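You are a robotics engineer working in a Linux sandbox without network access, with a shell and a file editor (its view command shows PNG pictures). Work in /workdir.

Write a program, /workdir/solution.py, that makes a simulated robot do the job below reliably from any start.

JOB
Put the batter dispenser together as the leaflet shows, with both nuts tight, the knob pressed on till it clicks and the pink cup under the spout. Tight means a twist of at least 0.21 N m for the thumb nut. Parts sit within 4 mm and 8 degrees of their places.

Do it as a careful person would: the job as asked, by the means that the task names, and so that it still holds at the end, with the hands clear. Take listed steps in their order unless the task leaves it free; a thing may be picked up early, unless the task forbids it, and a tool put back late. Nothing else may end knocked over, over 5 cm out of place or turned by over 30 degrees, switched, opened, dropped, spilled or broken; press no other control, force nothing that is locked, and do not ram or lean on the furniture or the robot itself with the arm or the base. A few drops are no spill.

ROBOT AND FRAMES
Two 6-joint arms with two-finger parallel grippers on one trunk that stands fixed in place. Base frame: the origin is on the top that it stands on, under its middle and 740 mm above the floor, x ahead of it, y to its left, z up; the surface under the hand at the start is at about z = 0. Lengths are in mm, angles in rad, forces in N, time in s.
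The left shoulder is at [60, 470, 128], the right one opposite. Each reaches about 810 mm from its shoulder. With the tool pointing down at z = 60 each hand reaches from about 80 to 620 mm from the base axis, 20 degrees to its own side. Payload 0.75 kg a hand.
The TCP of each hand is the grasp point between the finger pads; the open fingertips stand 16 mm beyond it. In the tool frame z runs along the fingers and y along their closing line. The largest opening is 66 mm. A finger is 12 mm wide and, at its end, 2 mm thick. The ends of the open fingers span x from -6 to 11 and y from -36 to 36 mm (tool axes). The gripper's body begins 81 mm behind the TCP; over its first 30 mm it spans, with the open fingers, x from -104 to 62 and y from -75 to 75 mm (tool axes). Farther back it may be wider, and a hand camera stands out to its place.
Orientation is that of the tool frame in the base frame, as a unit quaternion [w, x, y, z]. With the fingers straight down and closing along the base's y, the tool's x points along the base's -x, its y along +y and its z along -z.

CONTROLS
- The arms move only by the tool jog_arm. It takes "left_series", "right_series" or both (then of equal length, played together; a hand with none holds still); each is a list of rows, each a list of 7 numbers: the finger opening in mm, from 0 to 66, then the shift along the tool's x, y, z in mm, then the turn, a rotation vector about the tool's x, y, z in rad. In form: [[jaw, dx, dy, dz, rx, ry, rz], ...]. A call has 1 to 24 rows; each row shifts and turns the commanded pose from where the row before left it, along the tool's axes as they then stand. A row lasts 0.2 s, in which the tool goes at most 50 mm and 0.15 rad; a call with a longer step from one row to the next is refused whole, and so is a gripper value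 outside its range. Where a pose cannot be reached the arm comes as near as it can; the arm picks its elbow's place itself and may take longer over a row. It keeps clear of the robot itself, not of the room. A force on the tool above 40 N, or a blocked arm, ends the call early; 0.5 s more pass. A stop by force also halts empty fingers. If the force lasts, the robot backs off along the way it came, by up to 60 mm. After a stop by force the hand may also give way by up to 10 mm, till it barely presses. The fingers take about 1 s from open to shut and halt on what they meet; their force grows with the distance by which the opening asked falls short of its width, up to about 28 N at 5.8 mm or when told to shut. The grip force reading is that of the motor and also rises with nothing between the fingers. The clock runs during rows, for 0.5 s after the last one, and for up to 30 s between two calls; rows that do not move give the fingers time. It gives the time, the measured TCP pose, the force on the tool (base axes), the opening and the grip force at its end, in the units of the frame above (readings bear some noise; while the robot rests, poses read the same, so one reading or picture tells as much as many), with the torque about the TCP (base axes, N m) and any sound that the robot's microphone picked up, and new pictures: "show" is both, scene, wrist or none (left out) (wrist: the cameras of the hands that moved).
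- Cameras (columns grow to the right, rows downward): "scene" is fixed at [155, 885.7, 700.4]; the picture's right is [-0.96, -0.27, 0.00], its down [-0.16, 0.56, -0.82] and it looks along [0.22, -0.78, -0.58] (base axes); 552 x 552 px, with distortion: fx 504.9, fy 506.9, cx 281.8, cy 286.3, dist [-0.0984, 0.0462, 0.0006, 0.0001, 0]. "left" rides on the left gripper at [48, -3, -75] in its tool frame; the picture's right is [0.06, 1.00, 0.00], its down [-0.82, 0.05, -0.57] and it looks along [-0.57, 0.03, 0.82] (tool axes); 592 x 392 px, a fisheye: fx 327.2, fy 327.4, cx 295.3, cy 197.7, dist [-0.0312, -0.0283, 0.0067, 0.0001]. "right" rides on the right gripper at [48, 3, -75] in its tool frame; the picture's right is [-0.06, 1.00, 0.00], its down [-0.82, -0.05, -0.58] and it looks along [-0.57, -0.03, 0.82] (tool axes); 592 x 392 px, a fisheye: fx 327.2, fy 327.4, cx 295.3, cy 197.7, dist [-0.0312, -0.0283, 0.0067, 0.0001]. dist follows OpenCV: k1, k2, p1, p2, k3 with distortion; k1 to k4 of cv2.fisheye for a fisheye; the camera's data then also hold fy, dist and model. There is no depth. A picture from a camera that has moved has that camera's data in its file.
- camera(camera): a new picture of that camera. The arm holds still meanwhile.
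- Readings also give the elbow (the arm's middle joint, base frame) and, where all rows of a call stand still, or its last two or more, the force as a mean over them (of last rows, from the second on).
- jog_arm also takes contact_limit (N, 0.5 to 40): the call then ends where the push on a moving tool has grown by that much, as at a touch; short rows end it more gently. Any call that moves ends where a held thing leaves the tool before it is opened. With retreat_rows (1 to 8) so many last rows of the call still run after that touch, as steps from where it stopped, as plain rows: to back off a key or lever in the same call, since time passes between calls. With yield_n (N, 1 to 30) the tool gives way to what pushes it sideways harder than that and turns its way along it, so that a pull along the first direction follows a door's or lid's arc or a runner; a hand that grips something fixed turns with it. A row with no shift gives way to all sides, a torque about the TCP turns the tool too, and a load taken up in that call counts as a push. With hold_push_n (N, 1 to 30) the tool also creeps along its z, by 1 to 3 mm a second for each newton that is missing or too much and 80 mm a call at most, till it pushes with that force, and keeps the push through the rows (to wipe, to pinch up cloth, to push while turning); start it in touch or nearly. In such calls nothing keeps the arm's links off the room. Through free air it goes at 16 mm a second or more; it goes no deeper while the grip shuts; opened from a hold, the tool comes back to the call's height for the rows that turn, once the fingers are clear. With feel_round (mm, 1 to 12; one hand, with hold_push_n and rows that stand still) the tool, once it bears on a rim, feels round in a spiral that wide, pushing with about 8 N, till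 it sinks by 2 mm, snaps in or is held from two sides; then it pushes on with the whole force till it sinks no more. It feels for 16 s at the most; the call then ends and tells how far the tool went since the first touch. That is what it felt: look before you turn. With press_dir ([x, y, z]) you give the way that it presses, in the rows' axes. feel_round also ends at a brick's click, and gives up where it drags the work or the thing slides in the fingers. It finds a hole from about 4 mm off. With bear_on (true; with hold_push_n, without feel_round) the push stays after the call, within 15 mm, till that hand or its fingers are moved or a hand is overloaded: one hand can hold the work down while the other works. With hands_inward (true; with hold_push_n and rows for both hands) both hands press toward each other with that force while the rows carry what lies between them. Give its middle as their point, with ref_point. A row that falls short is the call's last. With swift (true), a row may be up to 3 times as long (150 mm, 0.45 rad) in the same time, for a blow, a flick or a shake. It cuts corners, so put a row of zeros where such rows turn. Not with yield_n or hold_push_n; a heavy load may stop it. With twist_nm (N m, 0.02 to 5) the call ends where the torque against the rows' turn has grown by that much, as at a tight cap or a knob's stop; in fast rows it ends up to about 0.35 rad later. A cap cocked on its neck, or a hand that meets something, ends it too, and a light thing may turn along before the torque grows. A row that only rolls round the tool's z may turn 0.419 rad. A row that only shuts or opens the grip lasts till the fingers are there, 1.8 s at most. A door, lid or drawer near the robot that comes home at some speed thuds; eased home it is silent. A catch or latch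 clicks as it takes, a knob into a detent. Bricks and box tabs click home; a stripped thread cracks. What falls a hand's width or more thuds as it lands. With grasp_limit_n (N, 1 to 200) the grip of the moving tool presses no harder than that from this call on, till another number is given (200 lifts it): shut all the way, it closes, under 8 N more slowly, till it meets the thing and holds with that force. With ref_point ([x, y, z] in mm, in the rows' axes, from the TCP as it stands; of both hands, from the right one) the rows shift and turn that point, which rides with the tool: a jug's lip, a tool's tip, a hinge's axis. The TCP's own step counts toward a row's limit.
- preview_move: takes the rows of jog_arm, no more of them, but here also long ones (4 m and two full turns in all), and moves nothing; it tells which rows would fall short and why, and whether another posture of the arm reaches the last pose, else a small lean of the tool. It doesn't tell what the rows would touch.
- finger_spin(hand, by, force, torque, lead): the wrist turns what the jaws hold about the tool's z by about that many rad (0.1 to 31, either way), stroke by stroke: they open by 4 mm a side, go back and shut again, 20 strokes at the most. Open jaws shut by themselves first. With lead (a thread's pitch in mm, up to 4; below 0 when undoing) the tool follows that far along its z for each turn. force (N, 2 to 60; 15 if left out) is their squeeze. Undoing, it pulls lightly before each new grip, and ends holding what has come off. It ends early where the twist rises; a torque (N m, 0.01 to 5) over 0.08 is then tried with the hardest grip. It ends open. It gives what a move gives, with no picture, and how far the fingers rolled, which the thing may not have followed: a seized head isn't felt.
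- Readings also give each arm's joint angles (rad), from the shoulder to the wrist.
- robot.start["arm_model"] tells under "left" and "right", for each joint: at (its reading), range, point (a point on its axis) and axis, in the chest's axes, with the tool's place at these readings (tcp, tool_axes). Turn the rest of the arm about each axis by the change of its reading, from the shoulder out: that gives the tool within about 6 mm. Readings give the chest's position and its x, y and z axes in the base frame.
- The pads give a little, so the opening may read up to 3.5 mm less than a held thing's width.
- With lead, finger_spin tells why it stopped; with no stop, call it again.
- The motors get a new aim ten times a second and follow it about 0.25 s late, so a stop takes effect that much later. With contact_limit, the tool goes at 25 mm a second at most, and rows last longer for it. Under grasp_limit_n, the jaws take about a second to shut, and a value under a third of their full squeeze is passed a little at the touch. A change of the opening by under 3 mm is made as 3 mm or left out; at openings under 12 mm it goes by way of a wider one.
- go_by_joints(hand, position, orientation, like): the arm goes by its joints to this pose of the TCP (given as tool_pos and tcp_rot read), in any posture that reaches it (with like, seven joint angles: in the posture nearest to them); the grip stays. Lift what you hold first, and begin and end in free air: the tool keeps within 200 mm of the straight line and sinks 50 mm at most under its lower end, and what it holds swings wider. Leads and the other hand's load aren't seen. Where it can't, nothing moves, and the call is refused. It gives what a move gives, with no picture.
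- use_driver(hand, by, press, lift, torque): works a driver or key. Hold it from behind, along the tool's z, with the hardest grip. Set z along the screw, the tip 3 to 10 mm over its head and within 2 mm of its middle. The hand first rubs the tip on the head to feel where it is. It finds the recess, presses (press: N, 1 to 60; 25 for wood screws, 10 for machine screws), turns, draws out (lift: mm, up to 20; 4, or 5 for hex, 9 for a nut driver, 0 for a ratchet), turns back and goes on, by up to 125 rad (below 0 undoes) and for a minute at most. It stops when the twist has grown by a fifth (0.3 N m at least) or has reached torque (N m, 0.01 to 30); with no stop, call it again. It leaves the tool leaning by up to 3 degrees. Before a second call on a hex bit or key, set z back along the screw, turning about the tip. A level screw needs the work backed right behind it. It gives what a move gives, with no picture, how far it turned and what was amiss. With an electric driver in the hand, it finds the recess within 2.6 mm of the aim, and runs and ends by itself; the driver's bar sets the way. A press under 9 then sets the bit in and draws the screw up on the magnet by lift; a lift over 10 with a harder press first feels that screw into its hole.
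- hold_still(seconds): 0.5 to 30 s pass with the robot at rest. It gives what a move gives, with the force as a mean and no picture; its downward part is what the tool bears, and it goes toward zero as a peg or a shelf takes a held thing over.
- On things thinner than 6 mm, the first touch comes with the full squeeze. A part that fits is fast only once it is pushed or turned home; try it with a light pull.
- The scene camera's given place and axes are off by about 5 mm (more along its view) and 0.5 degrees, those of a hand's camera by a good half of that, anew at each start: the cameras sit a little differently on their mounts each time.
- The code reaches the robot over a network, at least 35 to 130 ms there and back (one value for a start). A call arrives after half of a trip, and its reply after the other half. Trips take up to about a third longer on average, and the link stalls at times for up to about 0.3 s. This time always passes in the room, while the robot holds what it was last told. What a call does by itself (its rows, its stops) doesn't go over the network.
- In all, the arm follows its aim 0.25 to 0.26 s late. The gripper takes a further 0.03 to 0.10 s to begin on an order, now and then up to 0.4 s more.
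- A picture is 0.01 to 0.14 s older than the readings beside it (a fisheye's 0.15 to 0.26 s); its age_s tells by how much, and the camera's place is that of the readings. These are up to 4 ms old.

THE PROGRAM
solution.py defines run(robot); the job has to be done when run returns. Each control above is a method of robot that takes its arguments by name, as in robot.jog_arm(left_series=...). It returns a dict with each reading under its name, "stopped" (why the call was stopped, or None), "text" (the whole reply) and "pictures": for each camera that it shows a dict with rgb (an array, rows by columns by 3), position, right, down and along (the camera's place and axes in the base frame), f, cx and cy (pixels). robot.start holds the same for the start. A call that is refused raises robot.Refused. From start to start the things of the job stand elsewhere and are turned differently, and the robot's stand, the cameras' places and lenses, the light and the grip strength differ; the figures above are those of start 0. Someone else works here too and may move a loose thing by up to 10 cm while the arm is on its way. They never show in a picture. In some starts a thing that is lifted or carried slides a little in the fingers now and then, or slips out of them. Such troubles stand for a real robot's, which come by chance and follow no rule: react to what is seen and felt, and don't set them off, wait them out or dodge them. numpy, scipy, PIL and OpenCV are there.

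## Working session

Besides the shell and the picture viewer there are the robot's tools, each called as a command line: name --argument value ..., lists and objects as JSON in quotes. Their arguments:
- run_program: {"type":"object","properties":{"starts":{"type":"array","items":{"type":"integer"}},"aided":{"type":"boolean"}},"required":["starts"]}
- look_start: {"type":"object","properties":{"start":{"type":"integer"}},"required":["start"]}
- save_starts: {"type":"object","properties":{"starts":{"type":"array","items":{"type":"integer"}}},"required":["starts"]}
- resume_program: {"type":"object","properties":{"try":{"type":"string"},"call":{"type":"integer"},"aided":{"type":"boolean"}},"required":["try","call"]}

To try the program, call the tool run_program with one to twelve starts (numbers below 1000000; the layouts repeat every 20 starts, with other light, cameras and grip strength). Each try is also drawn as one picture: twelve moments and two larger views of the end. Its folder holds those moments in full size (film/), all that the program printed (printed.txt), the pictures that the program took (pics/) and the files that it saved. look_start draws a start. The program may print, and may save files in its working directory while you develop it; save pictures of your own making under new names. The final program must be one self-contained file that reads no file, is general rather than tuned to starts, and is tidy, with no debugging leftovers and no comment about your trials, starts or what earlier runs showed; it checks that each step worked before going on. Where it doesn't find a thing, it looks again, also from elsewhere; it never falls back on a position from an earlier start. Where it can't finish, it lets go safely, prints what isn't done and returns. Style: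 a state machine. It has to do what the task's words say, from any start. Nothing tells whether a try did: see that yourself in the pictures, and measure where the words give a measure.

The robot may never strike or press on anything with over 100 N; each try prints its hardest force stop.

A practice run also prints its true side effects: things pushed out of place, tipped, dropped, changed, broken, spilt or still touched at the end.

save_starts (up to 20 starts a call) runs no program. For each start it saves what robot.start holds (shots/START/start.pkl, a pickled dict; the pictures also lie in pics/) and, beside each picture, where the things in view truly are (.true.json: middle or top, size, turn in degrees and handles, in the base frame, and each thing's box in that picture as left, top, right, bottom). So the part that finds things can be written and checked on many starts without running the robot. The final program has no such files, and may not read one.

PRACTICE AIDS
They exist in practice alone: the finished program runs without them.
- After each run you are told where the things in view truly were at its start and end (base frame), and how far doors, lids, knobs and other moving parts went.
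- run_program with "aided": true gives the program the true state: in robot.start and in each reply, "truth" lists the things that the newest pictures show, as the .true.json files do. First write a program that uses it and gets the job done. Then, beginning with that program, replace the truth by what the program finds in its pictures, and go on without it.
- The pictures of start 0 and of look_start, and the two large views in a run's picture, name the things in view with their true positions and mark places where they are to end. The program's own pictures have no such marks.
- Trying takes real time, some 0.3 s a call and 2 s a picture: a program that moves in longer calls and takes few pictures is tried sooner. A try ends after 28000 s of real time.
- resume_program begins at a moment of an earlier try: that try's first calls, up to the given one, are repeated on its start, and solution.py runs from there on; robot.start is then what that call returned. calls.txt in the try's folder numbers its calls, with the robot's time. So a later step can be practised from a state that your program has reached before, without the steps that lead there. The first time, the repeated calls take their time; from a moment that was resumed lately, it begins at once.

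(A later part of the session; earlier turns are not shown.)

```bash
cd /workdir; ls; ls runs | tail -12; wc -l src/*.py
```

```text
dev
final.py
pics
runs
shots
solution.py
src
start0
view
037_start146
037_start150
037_start151
037_start154
038_start170
038_start171
038_start173
038_start174
038_start175
038_start176
038_start177
038_start178
   115 src/10_geometry.py
   197 src/20_shapes.py
   137 src/30_parts.py
    89 src/40_arm.py
   140 src/50_view.py
   209 src/60_world.py
   218 src/70_hand.py
   127 src/75_space.py
   193 src/78_finder.py
   191 src/80_plans.py
   109 src/82_stand.py
   266 src/86_skills.py
   494 src/90_job.py
  2485 total
```

```bash
cd /workdir; cat src/90_job.py
```

```text
# -------------------------------------------------------------------------------- the job

# A part meets its guide with its foot at mouth, and ends with it at seat on its base. It has to be
# lined up to within play; once it is less than caught above its seat, the guide keeps it on its way.
Step = collections.namedtuple("Step", "label name guide mouth base seat play caught")
STEPS = (
    Step("the cup in the ring", "cup", "stand", (0, 0, 34), "stand", (0, 0, 26), 0.7, 4),
    Step("the yoke on the posts", "yoke", "stand", (0, 0, STUD_TOP), "stand", (0, 0, POST_TOP), 0.5, 18),
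    Step("the first nut tight", "nut", "stand", (POST_SPAN, 0, STUD_TOP), "stand", (POST_SPAN, 0, 168), 0.6, 10),
    Step("the second nut tight", "nut", "stand", (-POST_SPAN, 0, STUD_TOP), "stand", (-POST_SPAN, 0, 168), 0.6, 10),
    Step("the funnel in the yoke", "funnel", "yoke", (0, 0, 12), "yoke", (0, 0, YOKE_THICKNESS - FLANGE), 4, 22),
    Step("the rod in the funnel", "rod", "funnel", (0, 0, FUNNEL_TOP), "funnel", (0, 0, 0.5), 2.5, 20),
    Step("the spring over the rod", "spring", "rod", (0, 0, ROD_TOP), "rod", (0, 0, COLLAR_TOP), 0.8, 70),
    Step("the lid on the funnel", "lid", "rod", (0, 0, ROD_TOP), "funnel", (0, 0, FUNNEL_TOP - LID_SKIRT), 0.6, 12),
    Step("the knob pressed on", "knob", "rod", (0, 0, ROD_TOP), "rod", (0, 0, ROD_TOP - 10), 0.6, 6),
)
RELEASE_HEIGHT, FUNNEL_SHOULDER = dict(nut=7.0, spring=22.0), 17.0
# At what height, or else at what push, the lowering of a part ends. Yoke and spring would turn in the pads under a firm push.
LOWERING = dict(nut=(-2.5, 12), knob=(-2.5, 12), yoke=(9, 4), spring=(1, 5))
THREAD_PITCH, LIGHT_GRIP, TIGHT, TWIST_AIM = 1.25, 8, 0.21, 0.31
SEARCH_ORDER = ("stand", "leaflet", "lid", "yoke", "funnel", "cup", "knob", "rod", "nut", "nut", "spring")
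WORKPLACE, PATIENCE = np.array([300.0, 0, 0]), 10


class Job(Worker):
    """The state machine: each state is a method that returns the next state."""

    def __init__(self, robot):
        super().__init__(robot)
        self.stock = [Part(name) for name in SEARCH_ORDER]
        self.named = {part.name: part for part in self.stock}
        self.stand, self.mounted = self.named["stand"], {}
        self.step = self.part = self.plan = self.rest = self.origin = self.passage = None
        self.counts, self.eyes, self.stand_ready, self.at_guide = collections.Counter(), [], False, False
        self.idle_twists, self.clicks_before = {hand: [0.05] for hand in self.rig.hands}, 0

    def advance(self, state):
        try:
            return state()
        except Exception as trouble:
            print("Trouble in %s: %s" % (state.__name__, trouble))
            log("TROUBLE", trouble, "" if isinstance(trouble, Trouble) else "BUG " + __import__("traceback").format_exc())
            if state == self.give_up:
                return self.report
            return self.recover if self.count("troubles") <= PATIENCE else self.give_up

    def count(self, what):
        """Counts one more of something within the present step."""
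        self.counts[what, len(self.mounted)] += 1
        return self.counts[what, len(self.mounted)]

    def mouth(self):
        guide, seat = self.named[self.step.guide].frame, self.seat()
        return pose(place(guide, self.step.mouth), swing(seat[:3, 2], guide[:3, 2]) @ seat[:3, :3])

    def seat(self, step=None):
        step = step or self.step
        return self.named[step.base].frame @ pose(step.seat)

    def built(self):
        return [self.stand] + list(self.mounted.values())

    def mates(self):
        names = (self.step.guide, self.step.base) + ("yoke",) * (self.step.name in ("nut", "rod")) + ("lid",) * (self.step.name == "knob")
        return [self.named[name] for name in dict.fromkeys(names)]

    def seating(self, step, part):
        """How far a part lies beside and above its seat, and how far it leans."""
        off = inverse(self.seat(step)) @ part.pose_at(self.rig.postures())
        askew = abs(np.arcsin(off[1, 0])) * POST_SPAN if part.name == "yoke" else 0
        return norm(off[:2, 3]) + askew, off[2, 3], lean(off)

    def seated(self, step, part):
        beside, above, tilt = self.seating(step, part)
        return beside < 3.5 and abs(above) < 3 and tilt < 7 * DEG

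    def caught(self):
        beside, above, tilt = self.seating(self.step, self.part)
        return beside < max(4.5, 2 * self.step.play) and -4 < above < self.step.caught and tilt < 10 * DEG

    def put_on_seat(self, step, part, height=0.0):
        self.world.attach(part, self.named[step.base], pose(step.seat + height * Z), spread(0.4, 0.25, 0.002, 0.003))

    def shake_assembly(self, slide):
        """Allows for a slide of the stand, and for the play of the parts on it."""
        self.world.loosen_together(self.built(), spread(slide, 0, 0, slide / 150))
        for part in self.mounted.values():
            self.world.loosen_together([part], spread(0.1, 0.03, 0.005 * (part.name == "rod")))

    # ---- finding things

    def survey(self):
        """Looks over the table for all that is unknown or no longer in its place."""
        views = self.look_round(self.count("surveys") - 1)
        if not self.finder.find_board(views):
            raise Trouble("the board is not in sight")
        if self.stand.frame is not None:
            self.shake_assembly(3)
        if self.stand.frame is None or not self.follow(views, self.built() + [self.board], spread(0, 0, 0), spread(6, 0, 0, 0.05)):
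            self.find_assembly(views)
        for part in self.stock:
            if part not in self.built() and (part.frame is None or self.world.support(views, part)[0] < SEEN):
                self.finder.find(views, part)
        for part in self.stock:
            if part.frame is None and part.grip:
                self.seek(views, part)
        return self.next_step

    def find_assembly(self, views):
        """Finds the stand anew, and the mounted parts with it."""
        for part in self.built():
            self.world.lose(part)
        if not self.finder.find(views, self.stand):
            raise Trouble("the stand is not in sight")
        self.level(self.stand)
        self.stand_ready = self.stand_ready and bool(self.mounted)
        for _ in range(2):
            for step, part in self.mounted.items():
                self.put_on_seat(step, part)
            self.world.fit(views, self.built())
            if STEPS[2] not in self.mounted or self.world.support(views, self.mounted[STEPS[2]])[0] > 0.35:
                break
            self.world.put(self.stand, self.stand.frame @ self.stand.spins()[1], spread(1, 0.2, 0.001, 0.005))

    def next_step(self):
        self.step = next((step for step in STEPS if step not in self.mounted), None)
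        if self.step is None:
            return self.review
        if not self.stand_ready:
            return self.ready_stand
        if self.at_guide:
            return self.search_guide
        loose = [part for part in self.stock if part.name == self.step.name and part not in self.mounted.values()]
        part = min([part for part in loose if part.frame is not None], default=None,
                   key=lambda part: norm(part.centre() - self.mouth()[:3, 3]))
        self.part = part or loose[0]
        if part is None or not self.inspect(part):
            raise Trouble("the %s is not in sight" % self.step.name)
        return self.assess

    def search_guide(self):
        """Looks whether a part that was lost sight of at its guide has stayed there. A nut that is seen elsewhere may be the other one."""
        part, views, guesses = self.part, [], [(0, shifted(self.seat(), height * Z)) for height in range(0, 21, 4)]
        if part.frame is not None and not self.caught():
            views, guesses = self.close_looks(part), guesses + [(-1 * (part.name == "nut"), part.frame)]
        self.put_on_seat(self.step, part, 3)
        views += self.close_looks(part)
        self.shake_assembly(2)
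        self.world.fit(views, self.mates(), searches=(5,))
        if not self.finder.choose(views, part, guesses, (4,)):
            raise Trouble("the %s is not in sight" % part.name)
        self.at_guide = self.seating(self.step, part)[0] < 15 and self.seating(self.step, part)[1] > -15
        return self.assess if self.at_guide else self.next_step

    def assess(self):
        if self.step.name == "nut" and self.caught():
            return self.return_to_nut
        if self.seated(self.step, self.part) and (self.step.name != "knob" or self.rig.clicks > self.clicks_before):
            return self.step_done
        return self.choose_grasp

    # ---- the stand

    def ready_stand(self):
        """Sees to it that the stand is level and within reach of both hands."""
        if not self.inspect(self.stand):
            raise Trouble("the stand is not where it was")
        log("stand", describe(self.stand.frame), "reach %.0f" % out_of_reach(self.rig, self.stand.frame))
        fine = out_of_reach(self.rig, self.stand.frame) < 5 and lean(self.stand.frame) < 2 * DEG
        passage = None if fine or self.count("stand plans") > 9 else stand_passage(self.planner, self.stand)
        if passage is None:
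            self.stand_ready = True
            return self.next_step
        self.passage, holds, in_way = passage
        log("site", describe(self.passage[-1]), len(self.passage), [part.name for part in in_way])
        if in_way:
            self.part = in_way[0]
            return self.clear_site
        self.park(*self.rig.hands)
        self.carry(self.stand, self.passage, holds)
        return self.survey

    def clear_site(self):
        part, planner = self.part, self.planner
        if not self.inspect(part):
            raise Trouble("the %s is not where it was" % part.name)
        keep_off = list(place_each(self.passage, self.stand.skin[::3]))
        found = planner.relay(part, planner.picks(part, part.frame, ANY_PITCH), part.centre(), np.any, keep_off)
        if found is None:
            raise Trouble("there is no way to move the %s" % part.name)
        self.plan, self.rest = found
        return self.pick

    # ---- fetching a part

    def mounting_plan(self, picks):
        return self.planner.transfer(self.part, picks, self.mouth(), shifted(self.seat(), RELEASE_HEIGHT.get(self.step.name, 0) * Z))

    def direct_plan(self, at):
        plan = self.mounting_plan(self.planner.picks(self.part, at))
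        return plan and (plan, None)

    def stand_up_plan(self, at):
        if self.part.name not in SMALL:
            return None
        return self.planner.relay(self.part, self.planner.picks(self.part, at, ANY_PITCH), WORKPLACE, self.direct_plan)

    def lay_down_plan(self, at):
        if self.part.name not in LYING or lean(at) < 50 * DEG:
            return None
        picks = self.planner.picks(self.part, at, ANY_PITCH)
        return self.planner.lay_down(self.part, picks, WORKPLACE, self.stand_up_plan if self.part.name == "nut" else self.direct_plan)

    def choose_grasp(self):
        """Plans to mount the part, or else to set it down where it can be taken better."""
        part = self.part
        for way in (self.direct_plan, self.stand_up_plan, self.lay_down_plan):
            found = [(*plan, at) for at in ends(part, part.frame) for plan in [way(at)] if plan]
            if found and (way == self.direct_plan or self.count("relays") < 6):
                self.plan, self.rest, at = min(found, key=lambda option: option[0].cost)
                if at is not part.frame:
                    self.world.put(part, at, spread(1, 1, 0.01))
                log("plan", self.plan.hand.name, "%.2f" % self.plan.cost, "pitch %.0f" % (angle_between(self.plan.hold[:3, 2], -Z) / DEG), None if self.rest is None else self.rest[:3, 3])
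                return self.pick
        raise Trouble("there is no way to take the %s" % part.name)

    def pick(self):
        part, hand = self.part, self.plan.hand
        part.grip, self.origin = self.plan.grip, part.frame
        self.grasp(part, hand, self.plan.hold)
        if part.name == "knob" and self.stand_ready and self.caught():
            self.eyes = [hand]
            return self.press
        self.rise(hand, LIFT)
        self.follow_load(part, [hand])
        return self.approach if self.rest is None else self.put_by

    def put_by(self):
        self.stand_on_board(self.part, self.rest @ self.plan.spin)
        self.at_guide = False
        return self.next_step

    # ---- putting it in its place

    def watch_load(self, slide=0.7):
        self.shake_assembly(slide)
        views = self.follow_load(self.part, self.eyes, self.mates())
        if max(self.world.support([view], mate)[0] for mate in self.mates() for view in views) < SEEN:
            raise Trouble("the stand is not where it was")

    def hover(self, frame, tolerance):
        part = self.part
        self.rig.settle(part.holder, frame @ self.plan.spin @ inverse(part.frame), part.frame[:3, 3], tolerance, 0.02 * tolerance, 10)
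        log("   lined up", describe(inverse(frame @ self.plan.spin) @ part.holder.now() @ part.frame))

    def approach(self):
        """Brings the part right over its guide, under the eyes of both hands; each new try aims a little aside."""
        part, hand, tries, self.at_guide = self.part, self.plan.hand, self.count("approaches") - 1, True
        self.reach(hand, shifted(self.mouth() @ self.plan.spin, HOVER * Z) @ inverse(part.frame))
        eye = self.watch([self.rig.other(hand)], self.mouth()[:3, 3] + 8 * Z, [part] + self.mates(),
                         [place(hand.now(), hand.mount[:3, 3])], radius=max(part.reach, 25))
        self.eyes, aside = [hand] + [eye] * bool(eye), turn(Z * 2.4 * tries) @ X * 1.2 * (tries > 1)
        for height in (7.0, 2.0) if self.step.play < 2 else (5.0,):
            self.watch_load()
            self.hover(shifted(self.mouth(), height * Z + aside), self.step.play * (1 + (height > 6)))
        return self.insert

    def insert(self):
        step, part, hand = self.step, self.part, self.plan.hand
        mouth, end = self.mouth(), shifted(self.seat(), RELEASE_HEIGHT.get(step.name, 0) * Z)
        mouth[:2, 3] = place(hand.now(), part.frame[:3, 3])[:2]
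        guided = 0 if step.name == "spring" else step.caught - RELEASE_HEIGHT.get(step.name, 0)
        if step.name == "funnel":
            mouth = shifted(end, (FUNNEL_SHOULDER + 2) * Z)
            self.rig.glide(hand, shifted(mouth, 6 * Z) @ self.plan.spin @ inverse(part.frame), 10)
            self.watch_load()
            self.hover(shifted(self.seat(), (FUNNEL_SHOULDER + 3) * Z), 0.5)
        self.lower(part, mouth @ self.plan.spin, end @ self.plan.spin, guided, *LOWERING.get(step.name, (1,)))
        if step.name in ("nut", "lid", "knob") and self.seating(step, part)[1] > self.mouth()[2, 3] - self.seat()[2, 3] - 3:
            self.rig.push(hand, 5, 6, feel_round=3)
            if step.name == "lid":
                self.lower(part, self.mouth() @ self.plan.spin, end @ self.plan.spin, guided, 1)
        self.watch_load(2)
        log("   seating", np.array(self.seating(step, part)) / [1, 1, DEG])
        if not self.caught():
            raise Trouble("the %s does not go on" % part.name)
        return {"nut": self.start_nut, "knob": self.press}.get(step.name, self.release)

    def release(self):
        self.let_go(self.plan.hand, release_gape(self.part.grip))
        return self.check

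    def seen_on_seat(self, views, step, part, others):
        self.put_on_seat(step, part)
        self.world.loosen_together([part], spread(0, 0, 0.02 * (part.name == "rod")))
        seen = self.follow(views, [part] + others, spread(0.5, 0.3, 0.003, 0.003), spread(4, 5, 0.1, 0.05))
        log("check", part.name, round(seen, 2), np.array(self.seating(step, part)) / [1, 1, DEG])
        return seen and self.seated(step, part)

    def check(self):
        """Makes sure that the part has ended on its seat."""
        step, part, views = self.step, self.part, self.look(self.eyes)
        self.shake_assembly(1.5)
        truth_line(self, part.name, "stand")
        if not self.seen_on_seat(views, step, part, self.mates()):
            raise Trouble("the %s is not seen on its seat" % part.name)
        return self.step_done

    def step_done(self):
        self.mounted[self.step], self.clicks_before, self.at_guide = self.part, self.rig.clicks, False
        if self.part.name != "rod":
            self.put_on_seat(self.step, self.part)
        return self.next_step

    # ---- the nuts

    def start_nut(self):
        """Frees the room for the first stroke, which is made with the nut held fast and bearing on its stud."""
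        hand = self.plan.hand
        self.park(self.rig.other(hand))
        self.eyes, at = [hand], hand.now() @ self.part.frame
        self.lower(self.part, shifted(at, 10 * Z), at, 10, -6)
        self.put_on_seat(self.step, self.part, RELEASE_HEIGHT["nut"])
        return self.stroke

    def return_to_nut(self):
        """Takes up a nut that is on its stud already."""
        picks = self.planner.picks(self.part, self.part.frame)
        if not picks:
            raise Trouble("there is no way to take the nut")
        self.plan, hand, self.at_guide = picks[0], picks[0].hand, True
        self.park(self.rig.other(hand))
        self.close_in(self.part, hand, self.plan.hold)
        self.eyes = [hand]
        return self.regrip

    def roll_room(self, hand, sense):
        """How far the hand can roll round the nut in this sense."""
        space, step = self.planner.space(hand, release_gape(self.part.grip), [self.part]), -np.eye(6)[5] * hand.side * sense
        least = min(space.gap(hand.joints) - 0.5, 0)
        return next(angle for angle in np.arange(0, 7, 0.1) for joints in [hand.joints + (angle + 0.1) * step]
                    if joints[5] * step[5] > 2.85 or space.gap(joints) < (least if angle < 0.5 else 0))

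    def nut_height(self):
        return max(self.seating(self.step, self.part)[1], 0)

    def twist(self, hand):
        """The twist on the nut: the reading, less what the wrist needs to turn freely."""
        return hand.twist - max(np.median(self.idle_twists[hand]), 0.03)

    def stroke(self):
        """Runs the nut down with a grip so light that it slips when the nut bears."""
        hand, height = self.plan.hand, self.nut_height()
        if self.count("strokes") % 20 == 0:
            raise Trouble("the nut does not run down")
        room = self.roll_room(hand, 1)
        while room > 0.05:
            angle = min(room, max((height - 1) / THREAD_PITCH * 2 * np.pi, 1.0))
            self.rig.roll(hand, angle)
            room, height = room - angle, height - THREAD_PITCH * angle / (2 * np.pi)
            self.put_on_seat(self.step, self.part, max(height, 0))
            log("   stroke %.1f twist %.2f height %.1f" % (angle, hand.twist, height), hand.force)
            if height > 1.5:
                self.idle_twists[hand].append(hand.twist)
            elif self.twist(hand) > 0.08 or height < -0.6:
                return self.tighten
        return self.regrip

    def nut_hold(self):
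        """The tool's pose round the nut on its stud, at the roll that it has now."""
        axis, now = self.seat(), self.plan.hand.now()
        return pose(place(axis, (self.nut_height() + 22) * Z), swing(now[:3, 2], -axis[:3, 2]) @ now[:3, :3])

    def regrip(self):
        """Opens, rolls back and centres the fingers on the nut again."""
        part, hand, rig = self.part, self.plan.hand, self.rig
        rig.set_jaws([hand], release_gape(part.grip))
        if hand.now()[2, 3] < self.nut_hold()[2, 3] - 3:
            rig.settle(hand, shifted(self.nut_hold(), 2 * Z), 10 * Z, 2, 0.06, 4)
        room, views = self.roll_room(hand, -1), []
        for _ in range(2):
            rig.roll(hand, -room / 2)
            views.append(rig.picture(hand))
        height = self.nut_height()
        self.shake_assembly(2)
        self.world.loosen(hand, 8 * hand.UNREST)
        self.put_on_seat(self.step, part, height)
        if not self.follow(views, self.mates() + [part], spread(0, 0, 0)) or self.world.support(views, part)[0] < 0.35:
            raise Trouble("the nut is not seen on its stud")
        log("   nut", describe(inverse(self.seat()) @ part.frame), "hand", describe(inverse(self.nut_hold()) @ hand.now()), "stand", self.stand.frame[:3, 3])
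        rig.settle(hand, self.nut_hold(), 10 * Z, 0.6)
        rig.relax(hand)
        rig.set_jaws([hand], 0, LIGHT_GRIP)
        if not self.grips(hand, part):
            raise Trouble("the fingers missed the nut")
        return self.stroke

    def tighten(self):
        """Turns on with the full grip, in small steps, till the twist stays high."""
        hand, twists = self.plan.hand, [0.1]
        self.rig.set_jaws([hand], 0)
        room = self.roll_room(hand, 1)
        while room > 0.15 and len(twists) < 40:
            angle = 0.04 if twists[-1] > 0.08 else 0.15
            self.rig.roll(hand, angle)
            room -= angle
            twists.append(self.twist(hand))
            if np.mean(twists[-3:]) > TWIST_AIM or np.mean(twists[-15:]) > 1.2 * TIGHT:
                log("   twists", np.round(100 * np.array(twists)))
                return self.release
        log("   twists", np.round(100 * np.array(twists)))
        return self.regrip

    # ---- the knob

    def press(self):
        for force in (18, 24, 30, 30):
            if self.rig.clicks == self.clicks_before:
                self.rig.push(self.plan.hand, force, 24)
                log("   press", force, self.rig.clicks, np.array(self.seating(self.step, self.part)))
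        if self.rig.clicks == self.clicks_before:
            raise Trouble("the knob does not click")
        return self.release

    # ---- trouble, and the end

    def recover(self):
        """Frees the hands, or gets a part that is still held ready for another try."""
        for hand in self.rig.hands:
            part = self.load(hand)
            if part and not self.grips(hand, part):
                self.world.lose(part)
            elif part and not (self.stand_ready and part.name in ("nut", "knob") and self.caught()):
                self.rise(hand, 25)
                return self.try_again if self.refind_load(part) and self.rest is None else self.put_down
            if hand.jaw < WIDEST or self.planner.space(hand, WIDEST).gap(hand.joints) < 15:
                self.let_go(hand, hand.jaw or hand.last_gape)
        return self.survey

    def as_held(self):
        return [Plan(0, self.part.holder, self.part.grip, inverse(self.part.frame))]

    def try_again(self):
        """Plans anew for the part as it now sits in the fingers; after some tries, or if it sits badly, it is taken afresh."""
        plan = self.count("retries") % 4 and self.mounting_plan(self.as_held())
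        if not plan:
            return self.put_down
        self.plan = plan
        return self.approach

    def put_down(self):
        """Puts a held part back where it came from, or else on a free place."""
        part, planner, held = self.part, self.planner, self.as_held()
        plan, rest = planner.putting_by(part, held, self.origin), self.origin
        if plan is None:
            plan, rest = planner.relay(part, held, place(part.holder.now(), 0 * Z), np.any) or (self.plan._replace(spin=np.eye(4)), rest)
        self.stand_on_board(part, rest @ plan.spin)
        self.at_guide = False
        return self.survey

    def review(self):
        """Looks whether the parts that lie loose in the dispenser are still in place."""
        if self.count("reviews") < 3:
            for step in (STEPS[0], STEPS[7]):
                part = self.mounted[step]
                views = self.close_looks(part)
                self.shake_assembly(1.5)
                if views and not self.seen_on_seat(views, step, part, [self.named[step.base]]):
                    del self.mounted[step]
                    return self.next_step
        return self.finish

    def give_up(self):
        for hand in self.rig.hands:
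            if self.load(hand) and self.grips(hand, self.load(hand)):
                self.put_down()
            elif hand.jaw == 0:
                self.let_go(hand, hand.last_gape)
        return self.finish

    def finish(self):
        self.park(*self.rig.hands)
        return self.report

    def report(self):
        missing = [step.label for step in STEPS if step not in self.mounted]
        print("Not done: " + ", ".join(missing) if missing else "The dispenser is put together.")


def run(robot):
    job = Job(robot)
    state = job.survey
    while state:
        state = job.advance(state)
```

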